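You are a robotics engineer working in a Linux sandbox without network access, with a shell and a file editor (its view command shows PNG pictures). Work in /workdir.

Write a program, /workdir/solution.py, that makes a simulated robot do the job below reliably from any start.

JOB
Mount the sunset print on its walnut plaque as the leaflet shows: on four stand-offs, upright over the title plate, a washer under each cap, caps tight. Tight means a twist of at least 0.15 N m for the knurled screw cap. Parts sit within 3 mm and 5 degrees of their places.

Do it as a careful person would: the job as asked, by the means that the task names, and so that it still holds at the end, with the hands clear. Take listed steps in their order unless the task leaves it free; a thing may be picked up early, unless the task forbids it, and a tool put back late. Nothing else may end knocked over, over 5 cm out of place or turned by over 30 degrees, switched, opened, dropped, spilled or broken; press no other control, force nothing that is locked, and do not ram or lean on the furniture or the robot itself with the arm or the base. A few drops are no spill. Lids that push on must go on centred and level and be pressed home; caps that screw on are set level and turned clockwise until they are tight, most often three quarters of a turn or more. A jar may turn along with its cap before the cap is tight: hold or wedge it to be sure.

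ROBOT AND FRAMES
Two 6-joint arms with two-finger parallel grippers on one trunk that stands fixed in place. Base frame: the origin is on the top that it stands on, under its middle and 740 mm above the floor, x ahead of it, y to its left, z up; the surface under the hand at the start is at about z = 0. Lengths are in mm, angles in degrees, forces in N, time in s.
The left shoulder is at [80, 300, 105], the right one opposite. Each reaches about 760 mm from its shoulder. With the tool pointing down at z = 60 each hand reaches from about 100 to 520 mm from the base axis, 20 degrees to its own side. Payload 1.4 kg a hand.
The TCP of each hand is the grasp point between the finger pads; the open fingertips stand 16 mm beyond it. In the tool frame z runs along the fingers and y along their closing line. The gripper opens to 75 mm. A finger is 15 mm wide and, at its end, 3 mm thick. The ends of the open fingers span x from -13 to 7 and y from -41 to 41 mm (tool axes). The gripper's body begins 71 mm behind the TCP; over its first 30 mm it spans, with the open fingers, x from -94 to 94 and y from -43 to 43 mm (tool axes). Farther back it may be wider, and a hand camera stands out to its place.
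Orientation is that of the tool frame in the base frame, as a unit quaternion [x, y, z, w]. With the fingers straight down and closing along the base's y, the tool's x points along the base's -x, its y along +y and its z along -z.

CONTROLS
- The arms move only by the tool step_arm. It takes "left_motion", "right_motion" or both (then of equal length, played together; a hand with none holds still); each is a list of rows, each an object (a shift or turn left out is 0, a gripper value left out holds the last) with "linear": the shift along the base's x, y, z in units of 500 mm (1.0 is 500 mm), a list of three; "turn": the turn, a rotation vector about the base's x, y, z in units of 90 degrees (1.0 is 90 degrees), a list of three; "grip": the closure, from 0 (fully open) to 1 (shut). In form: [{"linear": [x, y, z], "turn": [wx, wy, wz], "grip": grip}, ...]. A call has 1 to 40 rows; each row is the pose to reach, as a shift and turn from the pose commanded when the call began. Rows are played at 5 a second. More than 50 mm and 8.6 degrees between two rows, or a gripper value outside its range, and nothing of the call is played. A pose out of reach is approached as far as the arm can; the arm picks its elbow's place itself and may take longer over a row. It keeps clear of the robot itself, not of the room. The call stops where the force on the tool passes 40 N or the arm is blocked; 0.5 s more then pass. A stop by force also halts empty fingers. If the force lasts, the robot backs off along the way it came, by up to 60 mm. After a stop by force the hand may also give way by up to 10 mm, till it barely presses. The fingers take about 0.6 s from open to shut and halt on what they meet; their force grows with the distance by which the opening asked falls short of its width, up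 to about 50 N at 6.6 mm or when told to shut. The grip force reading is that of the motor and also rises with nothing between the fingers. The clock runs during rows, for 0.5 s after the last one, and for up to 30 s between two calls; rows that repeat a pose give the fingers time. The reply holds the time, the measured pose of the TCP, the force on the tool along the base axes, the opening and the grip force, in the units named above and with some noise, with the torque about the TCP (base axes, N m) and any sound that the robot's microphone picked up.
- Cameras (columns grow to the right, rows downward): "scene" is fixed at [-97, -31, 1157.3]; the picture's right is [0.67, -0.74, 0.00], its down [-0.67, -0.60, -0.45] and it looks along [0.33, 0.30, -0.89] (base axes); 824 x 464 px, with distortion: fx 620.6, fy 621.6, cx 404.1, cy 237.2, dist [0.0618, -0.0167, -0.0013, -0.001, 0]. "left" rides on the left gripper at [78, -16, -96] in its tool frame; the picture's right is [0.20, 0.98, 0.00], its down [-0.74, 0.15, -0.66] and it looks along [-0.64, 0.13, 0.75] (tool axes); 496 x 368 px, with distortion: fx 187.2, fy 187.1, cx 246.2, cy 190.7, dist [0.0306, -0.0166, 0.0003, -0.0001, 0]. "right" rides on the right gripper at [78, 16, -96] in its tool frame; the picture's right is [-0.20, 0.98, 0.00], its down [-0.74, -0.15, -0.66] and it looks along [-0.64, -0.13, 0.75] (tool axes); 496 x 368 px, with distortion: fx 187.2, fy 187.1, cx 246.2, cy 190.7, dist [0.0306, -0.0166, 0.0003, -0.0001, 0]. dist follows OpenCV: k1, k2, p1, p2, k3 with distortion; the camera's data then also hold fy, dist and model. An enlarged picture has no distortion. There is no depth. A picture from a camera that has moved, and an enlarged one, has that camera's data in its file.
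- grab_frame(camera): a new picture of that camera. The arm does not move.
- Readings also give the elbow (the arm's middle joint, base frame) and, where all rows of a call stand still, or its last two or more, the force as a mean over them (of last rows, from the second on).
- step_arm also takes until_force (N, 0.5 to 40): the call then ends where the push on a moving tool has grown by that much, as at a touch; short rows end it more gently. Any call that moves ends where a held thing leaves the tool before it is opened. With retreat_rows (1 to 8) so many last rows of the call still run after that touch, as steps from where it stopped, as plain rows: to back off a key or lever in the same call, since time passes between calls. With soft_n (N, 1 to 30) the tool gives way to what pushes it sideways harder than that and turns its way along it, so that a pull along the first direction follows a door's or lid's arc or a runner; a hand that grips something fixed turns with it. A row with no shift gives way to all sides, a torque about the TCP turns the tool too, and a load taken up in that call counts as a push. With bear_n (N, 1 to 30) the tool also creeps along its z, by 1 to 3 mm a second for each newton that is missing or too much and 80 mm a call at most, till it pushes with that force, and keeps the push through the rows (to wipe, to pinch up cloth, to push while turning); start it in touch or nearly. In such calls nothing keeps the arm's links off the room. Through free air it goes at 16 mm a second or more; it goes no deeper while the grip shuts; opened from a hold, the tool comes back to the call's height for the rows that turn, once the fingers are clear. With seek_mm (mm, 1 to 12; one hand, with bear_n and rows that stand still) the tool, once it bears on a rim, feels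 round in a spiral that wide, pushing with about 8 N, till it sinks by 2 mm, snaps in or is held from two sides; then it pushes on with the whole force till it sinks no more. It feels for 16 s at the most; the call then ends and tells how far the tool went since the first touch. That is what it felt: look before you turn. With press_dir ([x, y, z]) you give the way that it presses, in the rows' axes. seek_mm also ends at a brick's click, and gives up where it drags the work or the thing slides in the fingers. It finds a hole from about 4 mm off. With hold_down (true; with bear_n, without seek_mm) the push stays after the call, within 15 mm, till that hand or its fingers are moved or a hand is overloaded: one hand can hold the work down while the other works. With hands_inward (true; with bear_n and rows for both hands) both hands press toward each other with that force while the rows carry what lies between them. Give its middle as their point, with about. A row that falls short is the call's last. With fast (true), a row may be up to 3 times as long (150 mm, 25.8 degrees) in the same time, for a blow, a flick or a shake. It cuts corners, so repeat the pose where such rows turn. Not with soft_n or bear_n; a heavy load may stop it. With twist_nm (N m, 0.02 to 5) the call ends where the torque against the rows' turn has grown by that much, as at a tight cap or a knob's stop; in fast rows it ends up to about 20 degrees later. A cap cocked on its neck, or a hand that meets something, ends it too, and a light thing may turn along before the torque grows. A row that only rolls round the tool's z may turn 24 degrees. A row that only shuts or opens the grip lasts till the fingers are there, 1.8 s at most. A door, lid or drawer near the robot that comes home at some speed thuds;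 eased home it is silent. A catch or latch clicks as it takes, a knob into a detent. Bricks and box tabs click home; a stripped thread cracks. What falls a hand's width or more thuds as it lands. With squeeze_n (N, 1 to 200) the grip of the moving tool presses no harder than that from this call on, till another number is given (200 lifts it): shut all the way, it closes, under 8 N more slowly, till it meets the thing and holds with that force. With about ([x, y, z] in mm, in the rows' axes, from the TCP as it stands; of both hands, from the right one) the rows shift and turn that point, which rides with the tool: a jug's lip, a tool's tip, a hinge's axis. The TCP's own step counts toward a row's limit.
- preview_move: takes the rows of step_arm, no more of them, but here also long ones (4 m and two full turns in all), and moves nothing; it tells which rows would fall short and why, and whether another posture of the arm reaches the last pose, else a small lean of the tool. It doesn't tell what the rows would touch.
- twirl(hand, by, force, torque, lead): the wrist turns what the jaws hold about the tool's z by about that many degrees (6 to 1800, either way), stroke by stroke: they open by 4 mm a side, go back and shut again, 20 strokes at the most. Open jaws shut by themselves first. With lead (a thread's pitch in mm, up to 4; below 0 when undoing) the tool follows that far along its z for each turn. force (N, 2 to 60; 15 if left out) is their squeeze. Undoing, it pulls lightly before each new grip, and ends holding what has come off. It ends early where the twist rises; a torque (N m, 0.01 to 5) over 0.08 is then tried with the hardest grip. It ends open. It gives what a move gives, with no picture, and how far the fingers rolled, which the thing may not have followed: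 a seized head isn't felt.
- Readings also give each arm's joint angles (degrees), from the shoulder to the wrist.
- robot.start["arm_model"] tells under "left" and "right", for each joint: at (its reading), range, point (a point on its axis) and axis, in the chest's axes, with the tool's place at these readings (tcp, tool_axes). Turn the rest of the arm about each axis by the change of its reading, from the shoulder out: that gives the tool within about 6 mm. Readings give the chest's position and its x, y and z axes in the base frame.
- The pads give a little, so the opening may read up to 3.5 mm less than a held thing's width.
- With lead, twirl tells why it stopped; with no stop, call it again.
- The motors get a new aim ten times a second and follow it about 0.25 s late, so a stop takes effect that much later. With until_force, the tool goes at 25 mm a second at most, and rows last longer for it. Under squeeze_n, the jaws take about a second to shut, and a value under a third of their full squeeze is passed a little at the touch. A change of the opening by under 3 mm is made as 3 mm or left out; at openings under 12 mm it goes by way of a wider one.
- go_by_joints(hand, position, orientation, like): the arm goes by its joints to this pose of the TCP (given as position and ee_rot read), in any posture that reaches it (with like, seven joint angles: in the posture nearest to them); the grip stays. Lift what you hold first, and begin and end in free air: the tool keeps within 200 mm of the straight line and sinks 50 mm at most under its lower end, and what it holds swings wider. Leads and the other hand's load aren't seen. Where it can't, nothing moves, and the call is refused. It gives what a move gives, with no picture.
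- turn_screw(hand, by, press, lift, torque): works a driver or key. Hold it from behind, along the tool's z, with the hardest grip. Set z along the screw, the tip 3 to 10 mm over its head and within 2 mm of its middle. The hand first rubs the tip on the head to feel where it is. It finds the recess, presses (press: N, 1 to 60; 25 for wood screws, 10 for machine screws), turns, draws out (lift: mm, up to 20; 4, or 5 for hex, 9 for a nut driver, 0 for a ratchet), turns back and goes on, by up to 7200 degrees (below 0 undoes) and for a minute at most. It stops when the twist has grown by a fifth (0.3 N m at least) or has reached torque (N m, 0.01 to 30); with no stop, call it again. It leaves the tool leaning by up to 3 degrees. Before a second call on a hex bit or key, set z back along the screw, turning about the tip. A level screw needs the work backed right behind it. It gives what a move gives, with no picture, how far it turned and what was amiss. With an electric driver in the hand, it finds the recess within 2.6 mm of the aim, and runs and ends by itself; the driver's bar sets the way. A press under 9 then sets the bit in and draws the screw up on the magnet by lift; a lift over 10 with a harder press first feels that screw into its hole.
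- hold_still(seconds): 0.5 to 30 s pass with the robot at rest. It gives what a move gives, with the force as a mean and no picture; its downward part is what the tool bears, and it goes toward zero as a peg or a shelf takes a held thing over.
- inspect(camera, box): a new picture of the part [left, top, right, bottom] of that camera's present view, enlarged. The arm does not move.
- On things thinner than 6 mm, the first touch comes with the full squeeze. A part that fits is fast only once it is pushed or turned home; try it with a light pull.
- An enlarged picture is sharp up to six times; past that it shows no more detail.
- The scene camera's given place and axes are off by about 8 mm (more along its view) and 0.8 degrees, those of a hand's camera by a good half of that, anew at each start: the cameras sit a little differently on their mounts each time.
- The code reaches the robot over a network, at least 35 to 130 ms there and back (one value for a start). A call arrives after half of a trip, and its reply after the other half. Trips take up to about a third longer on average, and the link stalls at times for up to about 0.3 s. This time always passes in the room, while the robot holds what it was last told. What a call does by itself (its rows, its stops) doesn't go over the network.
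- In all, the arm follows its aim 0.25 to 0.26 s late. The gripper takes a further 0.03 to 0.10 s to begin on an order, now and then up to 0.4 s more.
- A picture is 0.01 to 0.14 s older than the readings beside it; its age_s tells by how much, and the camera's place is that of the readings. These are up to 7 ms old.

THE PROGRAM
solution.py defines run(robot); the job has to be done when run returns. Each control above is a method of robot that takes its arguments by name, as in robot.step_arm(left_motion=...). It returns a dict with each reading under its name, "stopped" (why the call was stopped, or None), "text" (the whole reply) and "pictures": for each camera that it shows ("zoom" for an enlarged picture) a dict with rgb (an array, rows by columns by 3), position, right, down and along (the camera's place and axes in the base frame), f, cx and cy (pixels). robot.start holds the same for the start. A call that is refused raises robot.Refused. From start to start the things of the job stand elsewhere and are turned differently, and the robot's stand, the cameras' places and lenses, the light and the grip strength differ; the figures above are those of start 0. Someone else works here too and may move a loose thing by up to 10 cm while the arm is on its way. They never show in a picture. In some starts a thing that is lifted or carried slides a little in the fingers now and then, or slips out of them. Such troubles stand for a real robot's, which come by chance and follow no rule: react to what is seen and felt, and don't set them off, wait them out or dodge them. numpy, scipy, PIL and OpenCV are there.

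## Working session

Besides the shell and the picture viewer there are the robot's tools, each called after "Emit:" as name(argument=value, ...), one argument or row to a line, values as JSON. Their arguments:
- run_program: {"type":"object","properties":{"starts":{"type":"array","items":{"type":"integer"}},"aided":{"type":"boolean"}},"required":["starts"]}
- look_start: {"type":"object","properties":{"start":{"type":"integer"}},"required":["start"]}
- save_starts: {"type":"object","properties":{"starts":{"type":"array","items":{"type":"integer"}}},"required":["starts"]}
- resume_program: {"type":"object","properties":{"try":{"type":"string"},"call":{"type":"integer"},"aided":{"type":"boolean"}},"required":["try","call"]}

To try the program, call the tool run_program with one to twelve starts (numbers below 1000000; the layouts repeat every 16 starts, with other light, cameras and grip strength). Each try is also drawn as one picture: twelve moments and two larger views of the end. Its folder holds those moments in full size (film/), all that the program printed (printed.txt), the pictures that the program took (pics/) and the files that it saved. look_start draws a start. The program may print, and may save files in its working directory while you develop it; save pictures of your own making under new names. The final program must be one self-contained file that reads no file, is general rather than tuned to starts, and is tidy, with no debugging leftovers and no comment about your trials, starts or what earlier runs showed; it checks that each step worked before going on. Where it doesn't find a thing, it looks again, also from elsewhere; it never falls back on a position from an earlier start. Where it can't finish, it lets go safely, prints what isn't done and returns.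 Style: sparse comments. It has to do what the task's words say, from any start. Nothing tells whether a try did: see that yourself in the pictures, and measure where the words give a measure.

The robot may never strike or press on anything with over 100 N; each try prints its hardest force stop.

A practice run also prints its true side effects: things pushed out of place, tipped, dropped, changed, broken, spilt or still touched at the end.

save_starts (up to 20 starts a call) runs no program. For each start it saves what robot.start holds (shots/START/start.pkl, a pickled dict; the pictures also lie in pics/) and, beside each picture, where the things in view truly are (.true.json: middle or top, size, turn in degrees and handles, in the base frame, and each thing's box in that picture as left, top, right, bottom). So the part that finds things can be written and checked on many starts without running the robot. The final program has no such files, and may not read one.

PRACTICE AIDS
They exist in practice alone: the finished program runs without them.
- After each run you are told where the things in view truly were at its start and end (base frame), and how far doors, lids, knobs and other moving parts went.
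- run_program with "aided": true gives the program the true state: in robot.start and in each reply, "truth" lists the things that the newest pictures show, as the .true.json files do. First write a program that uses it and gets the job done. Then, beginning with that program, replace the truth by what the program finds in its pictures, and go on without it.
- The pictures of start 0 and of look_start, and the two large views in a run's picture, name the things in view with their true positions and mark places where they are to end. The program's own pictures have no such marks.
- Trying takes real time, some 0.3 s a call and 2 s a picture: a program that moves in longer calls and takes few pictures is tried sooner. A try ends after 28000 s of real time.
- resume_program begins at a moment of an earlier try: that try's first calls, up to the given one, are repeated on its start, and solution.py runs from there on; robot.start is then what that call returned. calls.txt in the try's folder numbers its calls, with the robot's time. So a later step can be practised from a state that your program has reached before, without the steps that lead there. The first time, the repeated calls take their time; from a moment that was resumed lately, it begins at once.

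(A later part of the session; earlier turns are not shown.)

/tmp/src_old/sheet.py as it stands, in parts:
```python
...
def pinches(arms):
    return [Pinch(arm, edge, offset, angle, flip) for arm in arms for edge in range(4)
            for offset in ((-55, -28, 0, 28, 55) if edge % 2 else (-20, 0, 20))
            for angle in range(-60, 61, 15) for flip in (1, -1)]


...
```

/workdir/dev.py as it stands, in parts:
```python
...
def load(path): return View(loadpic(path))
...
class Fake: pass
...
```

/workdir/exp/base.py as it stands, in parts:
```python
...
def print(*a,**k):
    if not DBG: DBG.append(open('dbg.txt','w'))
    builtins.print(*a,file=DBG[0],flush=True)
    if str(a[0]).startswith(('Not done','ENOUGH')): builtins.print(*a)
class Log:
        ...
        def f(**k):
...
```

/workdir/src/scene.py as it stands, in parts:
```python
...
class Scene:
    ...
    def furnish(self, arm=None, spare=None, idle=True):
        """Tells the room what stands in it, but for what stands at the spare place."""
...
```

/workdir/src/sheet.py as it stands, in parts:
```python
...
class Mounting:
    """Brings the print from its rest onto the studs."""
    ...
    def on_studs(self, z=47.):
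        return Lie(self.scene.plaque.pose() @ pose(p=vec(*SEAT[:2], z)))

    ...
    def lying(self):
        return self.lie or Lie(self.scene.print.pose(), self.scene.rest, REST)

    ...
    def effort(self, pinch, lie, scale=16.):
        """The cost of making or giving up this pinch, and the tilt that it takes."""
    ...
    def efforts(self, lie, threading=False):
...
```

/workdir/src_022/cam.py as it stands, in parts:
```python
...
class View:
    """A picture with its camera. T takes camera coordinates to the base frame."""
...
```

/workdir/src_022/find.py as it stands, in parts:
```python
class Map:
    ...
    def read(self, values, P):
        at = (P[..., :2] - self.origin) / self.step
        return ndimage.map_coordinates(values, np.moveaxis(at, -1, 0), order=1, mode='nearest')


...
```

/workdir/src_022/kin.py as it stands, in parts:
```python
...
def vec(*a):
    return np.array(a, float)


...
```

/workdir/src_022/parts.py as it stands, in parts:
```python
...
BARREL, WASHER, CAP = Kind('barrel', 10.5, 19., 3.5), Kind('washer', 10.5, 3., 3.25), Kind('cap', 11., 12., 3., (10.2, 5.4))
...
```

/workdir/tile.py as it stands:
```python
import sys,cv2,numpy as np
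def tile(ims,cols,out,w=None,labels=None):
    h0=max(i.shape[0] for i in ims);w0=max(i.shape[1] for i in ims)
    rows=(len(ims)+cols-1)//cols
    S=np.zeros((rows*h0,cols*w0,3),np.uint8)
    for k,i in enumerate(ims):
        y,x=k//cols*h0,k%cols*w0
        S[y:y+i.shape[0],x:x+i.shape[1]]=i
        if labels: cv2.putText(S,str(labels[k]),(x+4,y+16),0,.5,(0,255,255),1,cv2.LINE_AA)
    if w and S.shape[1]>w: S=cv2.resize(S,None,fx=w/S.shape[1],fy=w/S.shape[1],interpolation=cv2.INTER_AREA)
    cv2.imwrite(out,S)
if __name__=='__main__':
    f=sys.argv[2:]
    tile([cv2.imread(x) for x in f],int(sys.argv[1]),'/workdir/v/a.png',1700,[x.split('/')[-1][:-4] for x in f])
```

```bash
cd /workdir && cat >> dev.py <<'E'
def _set(v,d):
    v.__dict__.update(d)
    if 'img' not in d: v.img=(v.rgb*v.gain).astype(np.float32);v.open=np.unpackbits(v.open)[:v.h*v.w].reshape(v.h,v.w).astype(np.float32)
def _copy(v):
    c=View.__new__(View);c.__dict__.update(v.__dict__);return c
View.__setstate__,View.__copy__=_set,_copy
def ck(run,tag='Mounting',n=0):
    fs=sorted(glob.glob(f'/workdir/runs/{run}/ck_*_{tag}.pkl'),key=lambda f:int(f.split('ck_')[1].split('_')[0])) if isinstance(tag,str) else glob.glob(f'/workdir/runs/{run}/ck_{tag}_*.pkl')
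    path=fs[n]
    class U(pickle.Unpickler):
        def persistent_load(_,k): return Fake() if k=='robot' else cv2.imread(os.path.dirname(path)+'/'+k) if k.endswith('.png') else globals().get(k,Fake)
    return U(open(path,'rb')).load()
RUNS={0:'023_start16',2:'022_start2',3:'023_start19',4:'023_start20',5:'023_start21',6:'022_start6',7:'023_start23',8:'022_start8',9:'023_start25',11:'023_start27',12:'023_start28',14:'023_start30',15:'023_start31'}
def layout(s):
    if s in RUNS: return ck(RUNS[s])[0]
    S=ck({1:'023_start17',10:'023_start26',13:'022_start13'}[s],'Hardware',-1)[0];S.stack=[39.]*4;S.parts=[p for p in S.parts if p.kind is not BARREL];return S
E
cat > t1.py <<'E'
exec(open('dev.py').read())
for s in range(16):
    S=layout(s);M=Mounting(S);own=vec(*(p.cost for p in M.pinches));t=time.time()
    a,b=M.efforts(M.lying()),M.efforts(M.on_studs(51.))
    def best(c,lie,arm=None):
        c=c+own+np.array([0 if arm in(None,p.arm.side) else np.inf for p in M.pinches]);i=c.argmin();p=M.pinches[i];M.furnish(p.arm)
        return f'{p.name[0]}{p.name[1]},{p.name[2]},{p.name[3]},{p.name[4]:.0f} c{c[i]:.1f} t{M.effort(p,lie)[1]:.0f}' if np.isfinite(c[i]) else '-'
    i=(a+b+own).argmin();p=M.pinches[i];M.furnish(p.arm)
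    print(s,'| start',best(a,M.lying(),'left'),'/',best(a,M.lying(),'right'),'| end',best(b,M.on_studs(51.),'left'),'/',best(b,M.on_studs(51.),'right'),f'| direct {(a+b+own)[i]:.1f}',M.effort(p,M.lying())[1],M.effort(p,M.on_studs(51.))[1],f'{time.time()-t:.0f}s')
E
python3 t1.py; grep -B6 "left the tool" runs/023_start30/dbg.txt | cut -c1-120 | head -8
```

```text
0 | start l1,0,0,1 c0.8 t14 / - | end l1,28,0,1 c0.6 t10 / r2,-20,-15,1 c1.0 t14 | direct 1.4 14.0 None 3s
1 | start l1,-28,0,1 c1.6 t14 / - | end l0,20,45,1 c3.2 t24 / r2,20,0,1 c0.9 t14 | direct inf None None 3s
2 | start l0,20,45,1 c3.2 t24 / r2,20,-30,1 c2.7 t24 | end l0,20,15,1 c0.8 t10 / r2,-20,-30,1 c1.2 t14 | direct 4.0 24.0 18.0 4s
3 | start l2,0,0,1 c1.5 t18 / - | end l0,0,30,1 c2.6 t24 / - | direct inf None None 2s
4 | start - / r2,-20,0,1 c0.5 t10 | end l0,20,0,1 c1.5 t18 / r2,0,15,1 c1.0 t14 | direct 1.7 10.0 18.0 4s
5 | start l1,0,0,1 c1.4 t14 / - | end l1,0,-30,-1 c2.3 t10 / r1,0,-15,1 c0.3 t6 | direct 5.4 18.0 18.0 3s
6 | start l1,-28,0,1 c0.6 t10 / - | end l1,0,15,1 c0.6 t10 / - | direct 1.3 10.0 10.0 2s
7 | start l1,55,-15,1 c1.5 t14 / - | end l1,28,30,1 c1.6 t14 / r3,0,15,1 c0.1 t3 | direct 7.6 None 24.0 3s
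8 | start l2,20,-30,1 c1.8 t18 / - | end l1,55,0,1 c1.0 t10 / r2,0,15,1 c0.2 t6 | direct 6.9 30.0 None 3s
9 | start l1,-55,30,1 c2.1 t14 / - | end l2,20,60,1 c3.2 t18 / r0,20,15,1 c0.4 t6 | direct inf None None 3s
10 | start l1,0,0,1 c0.4 t6 / - | end l1,55,0,1 c1.4 t14 / r2,0,15,1 c0.4 t6 | direct 1.9 6.0 None 3s
11 | start l1,0,15,1 c2.0 t14 / - | end l0,-20,-30,1 c2.2 t10 / r0,0,0,1 c0.7 t6 | direct inf None None 3s
12 | start l1,0,15,1 c3.3 t24 / - | end l1,55,0,1 c1.1 t10 / r2,0,-15,1 c0.2 t6 | direct 4.8 30.0 None 3s
13 | start l1,0,-15,1 c2.0 t14 / r2,20,0,1 c4.0 t30 | end l1,-28,-15,-1 c1.9 t6 / r1,-28,15,1 c0.5 t6 | direct 5.0 30.0 14.0 4s
14 | start l1,0,0,1 c0.8 t10 / - | end l2,0,0,1 c0.4 t10 / - | direct 4.6 24.0 14.0 2s
15 | start l0,20,60,1 c8.3 t30 / r2,-20,-15,1 c3.3 t24 | end l0,0,0,1 c2.8 t24 / r1,-28,15,1 c0.6 t10 | direct 4.0 24.0 14.0 4s
    miss [-0.07  0.08  3.62]
  dip 7.2 [ 0.27  0.68  0.29 -0.14 -0.72  0.45] [ 1.  -0.1  1.6]
  check 0.83 91 z 29.8 [ 0.11 -0.8   0.28  0.21  0.01 -0.24]
pick barrel left [ 65.14 104.11   9.5 ] 1.3 of 1
  seen barrel 0.90 [ 8.04 -5.2   2.48] [0. 0. 1.]
  shut 19.4 [-0.41  1.11 -1.35  0.25  0.12  0.02] [ 0.  -1.4  2.3]
  ! 112 step_arm stopped in row 5 (left hand): the held thing left the tool; the commanded pose is now the measured one 
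SETBACK stopped in row 5 (left hand): the held thing left the tool; the commanded pose is now the measured one ['step', 
```

```bash
cd /workdir
sed -n '/== Caps/,$p' runs/023_start20/dbg.txt | sed 's/np.float64//g' | cut -c1-230 | head -70
```

```text
== Caps call 306 cpu 26 real 12.1
pick cap right [421.08 -78.88   6.  ] 0.2 of 4
  seen cap 0.91 [ 2.42  0.2  -2.39] [ 0.01 -0.02  1.  ]
  shut 20.5 [-0.35  0.01 -0.9   0.06  0.06  0.25] [-4.5 -3.3  0.2]
seat 2 120 -1.6
    plaque ((0.94), 210) [-0.09 -0.06  0.  ] [ 0.04 -0.05  0.42 -0.3  -0.56  0.07]
    held 0.70 [-1.29 -0.53 14.96] [-0.47 -0.53  0.97] -1.1
    miss [-1.58 -2.14 15.97]
    plaque ((0.95), 168) [-0.11  0.02  0.  ] [ 0.13 -0.11  0.56 -0.26 -0.54  0.08]
    held 0.74 [-1.27 -0.53 14.96] [-0.45 -0.53  0.97] -1.2
    miss [ 0.48 -0.28  4.54]
  dip 1.4 [-0.46  2.24  0.09 -0.19  0.85  0.65] [-1.2  0.8  6.7]
  dip 1.8 [-0.43  2.68  0.1  -0.2   0.87  0.55] [-2.  -1.5  7.1]
    plaque ((0.94), 178) [-0.07  0.07  0.  ] [ 0.21 -0.23  0.6  -0.32 -0.57  0.07]
    held 0.87 [-1.04 -0.48 14.05] [-0.22 -0.48  0.06] -1.8
    miss [ 0.53 -0.48  6.66]
    plaque ((0.94), 175) [-0.18 -0.01  0.  ] [ 0.28 -0.25  0.68 -0.34 -0.61  0.06]
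    held 0.87 [-1.11 -0.5  14.12] [-0.29 -0.5   0.13] -1.8
    miss [0.56 0.04 6.15]
  dip 3.9 [ 0.28  1.64 -1.24  0.85  0.9  -0.42] [-1.6 -3.2  0.5]
  dip 4.1 [ 0.26  1.96 -0.91  0.54  0.9  -0.43] [-1.8 -3.4  2.4]
    plaque ((0.95), 189) [0.5  0.12 0.  ] [-0.24 -0.29  0.48 -0.24 -0.67 -0.  ]
    held 0.85 [-1.17 -0.6  14.17] [-0.35 -0.6   0.18] -1.6
    miss [-1.79  1.    4.84]
    plaque ((0.96), 190) [ 0.04 -0.05  0.  ] [-0.31 -0.23  0.49 -0.18 -0.67  0.02]
    held 0.89 [-1.09 -0.58 14.08] [-0.27 -0.58  0.08] -1.8
    miss [-0.9   1.18  4.42]
  dip 4.2 [ 0.21  1.58 -0.02 -0.16  0.77 -0.34] [ 0.2 -2.1  3.2]
tighten 2 right 0.0 [510] 21
    plaque ((0.76), 105) [-0.12  0.02  0.  ] [-0.29 -0.33  0.28  0.   -0.74  0.2 ]
  check 0.93 74 z 52.4 [ 0.12  0.14 -0.17  0.02  0.25 -0.07]
    plaque ((0.86), 83) [-0.04  0.17  0.  ] [-0.14 -0.55  0.23  0.05 -0.7   0.14]
  check 0.89 71 z 52.7 [-0.15 -0.43  0.14  0.25 -1.08  0.08]
  stroke False w 20.5 turned 199 of 0 [-0.29 -1.12  0.86 -0.62 -0.01  1.41] [0.7 2.1 2. ] [ 0.01 -0.2   0.07] [ 1.32 -1.46 -0.38]
  stroke False w 21.3 turned 200 of 199 [-0.2  -1.24  0.79 -0.46  0.51  1.31] [2.3 2.4 0.3] [ 0.   -0.13  0.04] [ 0.59 -0.41 -0.54]
  stroke False w 20.5 turned 200 of 399 [-0.38 -1.13  0.72 -0.44  0.03  0.95] [1.8 2.7 1. ] [ 0.02 -0.05  0.03] [ 1.24 -1.33 -0.88]
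    plaque ((0.89), 86) [-0.09  0.25  0.  ] [-0.03 -0.53  0.24  0.23 -0.16  0.14]
  check 0.94 75 z 51.0 [-0.26 -0.95  0.07  0.68 -0.74  0.01]
  stroke False w 20.9 turned 200 of 599 [-0.14 -0.94  0.64 -0.48  0.84  1.26] [2.4 1.5 1.9] [ 0.01 -0.11  0.  ] [ 0.97 -1.19 -0.06]
  stroke False w 20.9 turned 200 of 799 [-0.35 -1.14  0.76 -0.52  0.12  1.04] [1.2 2.  2.1] [ 0.03 -0.12  0.06] [ 1.27 -1.64 -0.78]
  stroke False w 20.5 turned 200 of 998 [-0.17 -1.2   0.88 -0.62  0.57  1.16] [1.7 1.4 1.6] [ 0.04 -0.07  0.06] [ 0.72 -0.53  0.06]
    plaque ((0.84), 81) [0.01 0.32 0.  ] [-0.08 -0.59  0.25  0.2  -0.15  0.08]
  check 0.90 72 z 49.3 [-0.11 -1.    0.03  0.22 -0.69 -0.14]
  stroke False w 21.3 turned 200 of 1198 [-0.3  -0.96  0.87 -0.61  0.37  1.32] [1.7 1.2 1.5] [ 0.   -0.13  0.06] [ 2.29 -1.9   0.17]
  ! 405 step_arm stopped in row 17 (right hand): the held thing left the tool; the commanded pose is now the measured one []
   stop: stopped in row 17 (right hand): the held thing left the tool; the commanded pose is now the measured one
  stroke False w 0.0 turned 199 of 1398 [0. 0. 0. 0. 0. 0.] [ 0.8  0.4 -0.2] [-0.03  0.02 -0.02] [-10.03  12.02   4.79]
  EXP 20 1 19.4 [1 1.0 1.35 0.14] [2 1.8 1.47 0.13] [3 2.2 2.17 0.15] [4 3.2 2.07 0.16] [6 5.1 2.17 0.17] [9 7.9 2.35 0.25] [14 12.6 2.56 0.21]
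  EXP 32 1 30.0 [1 0.1 2.15 0.14] [2 1.2 2.16 0.20] [3 2.1 2.16 0.18] [4 2.7 2.57 0.20] [6 4.9 2.37 0.24] [9 7.4 2.84 0.31] [14 12.1 3.06 0.29]
  EXP 200 1 51.5 [1 0.1 2.15 0.22] [2 0.7 2.46 0.24] [3 1.8 2.37 0.23] [4 2.5 2.66 0.29] [6 4.1 3.06 0.37] [9 6.7 3.44 0.47] [14 11.2 3.85 0.55]
  EXP 200 -1 51.0 [1 0.0 -1.10 -0.16] [2 -0.0 -1.95 -0.29] [3 -0.6 -2.39 -0.43] [4 -1.3 -2.64 -0.44] [6 -3.5 -2.35 -0.42] [9 -6.5 -2.32 -0.37] [14 -11.7 -2.16 -0.32]
  ! 451 step_arm stopped in row 3 (right hand): the torque grew by the amount asked; the commanded pose is now the measured one []
   stop: stopped in row 3 (right hand): the torque grew by the amount asked; the commanded pose is now the measured one
  stroke True w 20.5 turned 3 of 1499 [0. 0. 0. 0. 0. 0.] [0.7 1.3 1.7] [ 0.07 -0.08 -0.2 ] [ 0.99 -0.49  0.24]
    plaque ((0.88), 85) [0.08 0.31 0.  ] [-0.04 -0.42  0.35  0.19 -0.11 -0.05]
  check 0.88 70 z 48.8 [ 0.01 -1.38 -0.19  0.59 -0.86 -0.06]
ENOUGH caps 456 24 min
END 456 24.2 min cpu 29
```

```bash
cd /workdir
awk '/== Hardware/{n++} n==2' runs/023_start31/dbg.txt | sed 's/np.float64//g' | grep -v "plaque ((" | cut -c1-110 | head -75
```

```text
== Hardware call 212 cpu 16 real 7.8
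pick washer left [ 267.79 -107.99   18.5 ] 2.6 of 4
  seen washer 0.90 [ 0.75 -1.55  0.55] [-0. -0.  1.]
  shut 18.8 [-0.22  0.53 -0.98 -0.    0.11 -0.04] [-2.5  5.8  0.5]
seat 3 270 -0.4
    held 0.85 [-1.28  0.48 10.01] [-0.18  0.48 -0.  ] -0.5
    miss [-2.27  0.99 18.59]
    held 0.96 [-1.24  0.46  9.99] [-0.14  0.46 -0.03] -0.5
    miss [ 0.74 -0.1   3.61]
    held 0.92 [-1.2   0.45  9.95] [-0.1   0.45 -0.07] -0.5
    miss [-0.43  0.06  4.91]
  dip 6.5 [ 0.11  0.92  0.55 -0.44 -0.73 -0.7 ] [-0.4 -0.7  0.9]
  check 0.85 58 z 40.2 [-1.43  0.12 -1.34  1.03  0.4  -0.  ]
pick washer right [ 269.45 -266.57   18.5 ] 2.4 of 3
  seen washer 0.93 [0.48 0.05 1.08] [-0.01  0.01  1.  ]
  shut 19.3 [-0.33 -0.78 -0.79 -0.14  0.48  0.03] [ 0.2 -1.2  4.2]
seat 1 120 -0.9
    held 0.94 [ 0.1  -0.19 10.49] [ 1.29 -0.19  0.3 ] -0.8
    miss [ 2.66 -4.19 17.32]
    held 0.85 [ 0.07 -0.16 10.54] [ 1.26 -0.16  0.34] -0.8
    miss [-0.02 -0.22  4.21]
  dip 5.9 [ 0.22  1.29 -0.27 -0.    0.33  0.22] [ 0.3 -0.5  1.2]
  check 0.85 58 z 41.6 [-0.22 -0.67  0.06  0.    0.03  0.  ]
pick washer right [ 267.79 -159.87   18.5 ] 1.9 of 2
  seen washer 0.85 [ 1.22 -2.23  0.88] [-0.   -0.01  1.  ]
  shut 19.3 [-0.29 -0.22 -0.81 -0.13  0.09 -0.22] [-0.5 -1.6  2.8]
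seat 2 135 -0.7
    held 0.81 [-0.95 -0.16  9.95] [ 0.42 -0.16 -0.23] -0.8
    miss [ 3.02 -0.93 18.56]
    held 0.63 [-0.25  0.28  9.04] [ 1.12  0.28 -1.14] -1.2
    miss [-0.   -0.56  4.3 ]
  dip 6.6 [0.33 1.1  0.48 0.15 0.43 0.43] [-0.4 -0.8  1.7]
  check 0.87 59 z 40.6 [-0.1  -0.07 -0.9  -0.54  0.1   0.  ]
pick washer right [ 269.45 -214.95   18.5 ] 3.0 of 1
  seen washer 0.88 [-0.43  1.    0.95] [-0.01 -0.01  1.  ]
  seen washer 0.94 [-0.07 -0.14 -0.22] [-0.01 -0.    1.  ]
  shut 19.3 [-0.55  0.34 -1.62 -0.03  0.12 -0.05] [1.2 1.3 2.5]
seat 0 315 -12.8
    held 0.98 [-0.12 -0.06  9.19] [ 0.87 -0.06 -0.16] -12.9
    miss [ 2.05 -1.63 17.8 ]
    held 0.98 [0.19 0.04 8.7 ] [ 1.18  0.04 -0.65] -13.0
    miss [0.86 0.45 4.88]
    held 0.98 [ 0.16 -0.02  8.77] [ 1.14 -0.02 -0.57] -13.1
    miss [ 0.31 -0.25  3.78]
  dip -0.5 [ 0.05  1.62  0.83 -0.4  -0.8  -0.52] [-3.8 -7.4  1.1]
  dip -0.3 [ 0.09  2.83  0.93 -0.4  -0.91 -0.52] [ 1.9 -0.9  6.9]
    held 0.39 [ 0.16 -0.02  8.77] [ 1.14 -0.02 -0.57] -13.1
    miss [-1.7   0.6   3.91]
    held 0.68 [-0.53 -0.15  6.94] [ 0.45 -0.15 -2.4 ] -13.1
    miss [ 1.75 -1.05  5.51]
    held 0.76 [-0.08 -0.03  6.49] [ 0.9  -0.03 -2.86] -13.3
    miss [0.16 0.27 6.24]
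  dip 1.6 [ 0.01  2.3  -0.42 -0.14  0.81  0.61] [-2.7 -3.8  1.1]
  dip 1.7 [ 0.03  2.69 -0.43 -0.13  0.72  0.61] [-0.1 -3.   3.4]
    held 0.40 [-0.08 -0.03  6.49] [ 0.9  -0.03 -2.86] -13.3
    miss [ 2.29 -1.99  5.59]
    held 0.62 [-0.69 -0.23  6.6 ] [ 0.29 -0.23 -2.75] -13.3
    miss [ 0.37 -0.9   1.05]
  dip 2.0 [ 0.03  1.14  1.16 -0.35 -0.83 -0.24] [-3.  -6.   1.9]
  dip 2.4 [ 0.13  2.56  1.15 -0.29 -0.84 -0.23] [1.3 0.  7.1]
    held 0.73 [-0.86 -0.31  6.69] [ 0.12 -0.31 -2.65] -13.3
    miss [-1.3   0.85  4.8 ]
  dip 0.4 [-0.28  2.56 -0.99  0.23  0.77  0.59] [ 0.  -0.3  2.9]
  dip 0.6 [-0.18  2.66 -0.69 -0.04  0.38  0.59] [-3.4 -7.   1.7]
SETBACK the washer does not go on the stud ['step', 'seat']
seat 0 315 -13.3
    held 0.82 [-0.66 -0.18  6.98] [ 0.32 -0.18 -2.37] -27.2
    miss [ 2.87  0.56 17.97]
    held 0.70 [-0.54  0.05  6.76] [ 0.44  0.05 -2.59] -13.1
    miss [0.28 0.52 3.85]
  dip 1.3 [-0.45  2.06 -0.23 -0.1  -0.9   0.43] [-2.7 -4.1  2.1]
  dip 1.5 [-0.46  2.32 -0.23 -0.08 -0.89  0.42] [-4.  -5.1  2.5]
    held 0.65 [-1.2  -0.07  7.22] [-0.21 -0.07 -2.13] -13.1
    miss [ 1.65 -1.19  3.49]
    held 0.70 [-1.37 -0.19  7.31] [-0.39 -0.19 -2.03] -13.3
```

```bash
cd /workdir && ls && wc -l src/*.py && cat build.sh
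```

```text
__pycache__
aims.py
build.sh
col0.py
collect.py
dev.py
ed.py
err0.py
exp
fg0.py
fg1.py
fg2.py
fg3.py
kin_check.py
lagfit.py
last.sh
lay.py
lint.py
p1.py
p2.py
pics
pl0.py
pl1.py
plot.py
replay.py
res.sh
runs
selffit.py
sheet.py
shots
show.py
smoke.py
solution.py
src
src_020
src_022
start0
t.py
t1.py
t2.py
t3.py
tile.py
v
world.py
   286 src/arm.py
    58 src/belief.py
    89 src/cam.py
    90 src/caps.py
   134 src/edge.py
   149 src/find.py
   296 src/hands.py
    74 src/job.py
   124 src/kin.py
   134 src/parts.py
   150 src/room.py
   281 src/scene.py
   433 src/sheet.py
   169 src/things.py
  2467 total
#!/bin/bash
cd /workdir
S=""; for m in kin cam edge things belief arm find parts room scene hands sheet caps job; do [ -f src/$m.py ] && S="$S src/$m.py"; done
if [ -n "$1" ]; then cat $S exp/base.py exp/$1.py > solution.py; else cat $S | grep -v '#D$' > solution.py; fi
python3 -m py_compile solution.py && wc -l solution.py
```

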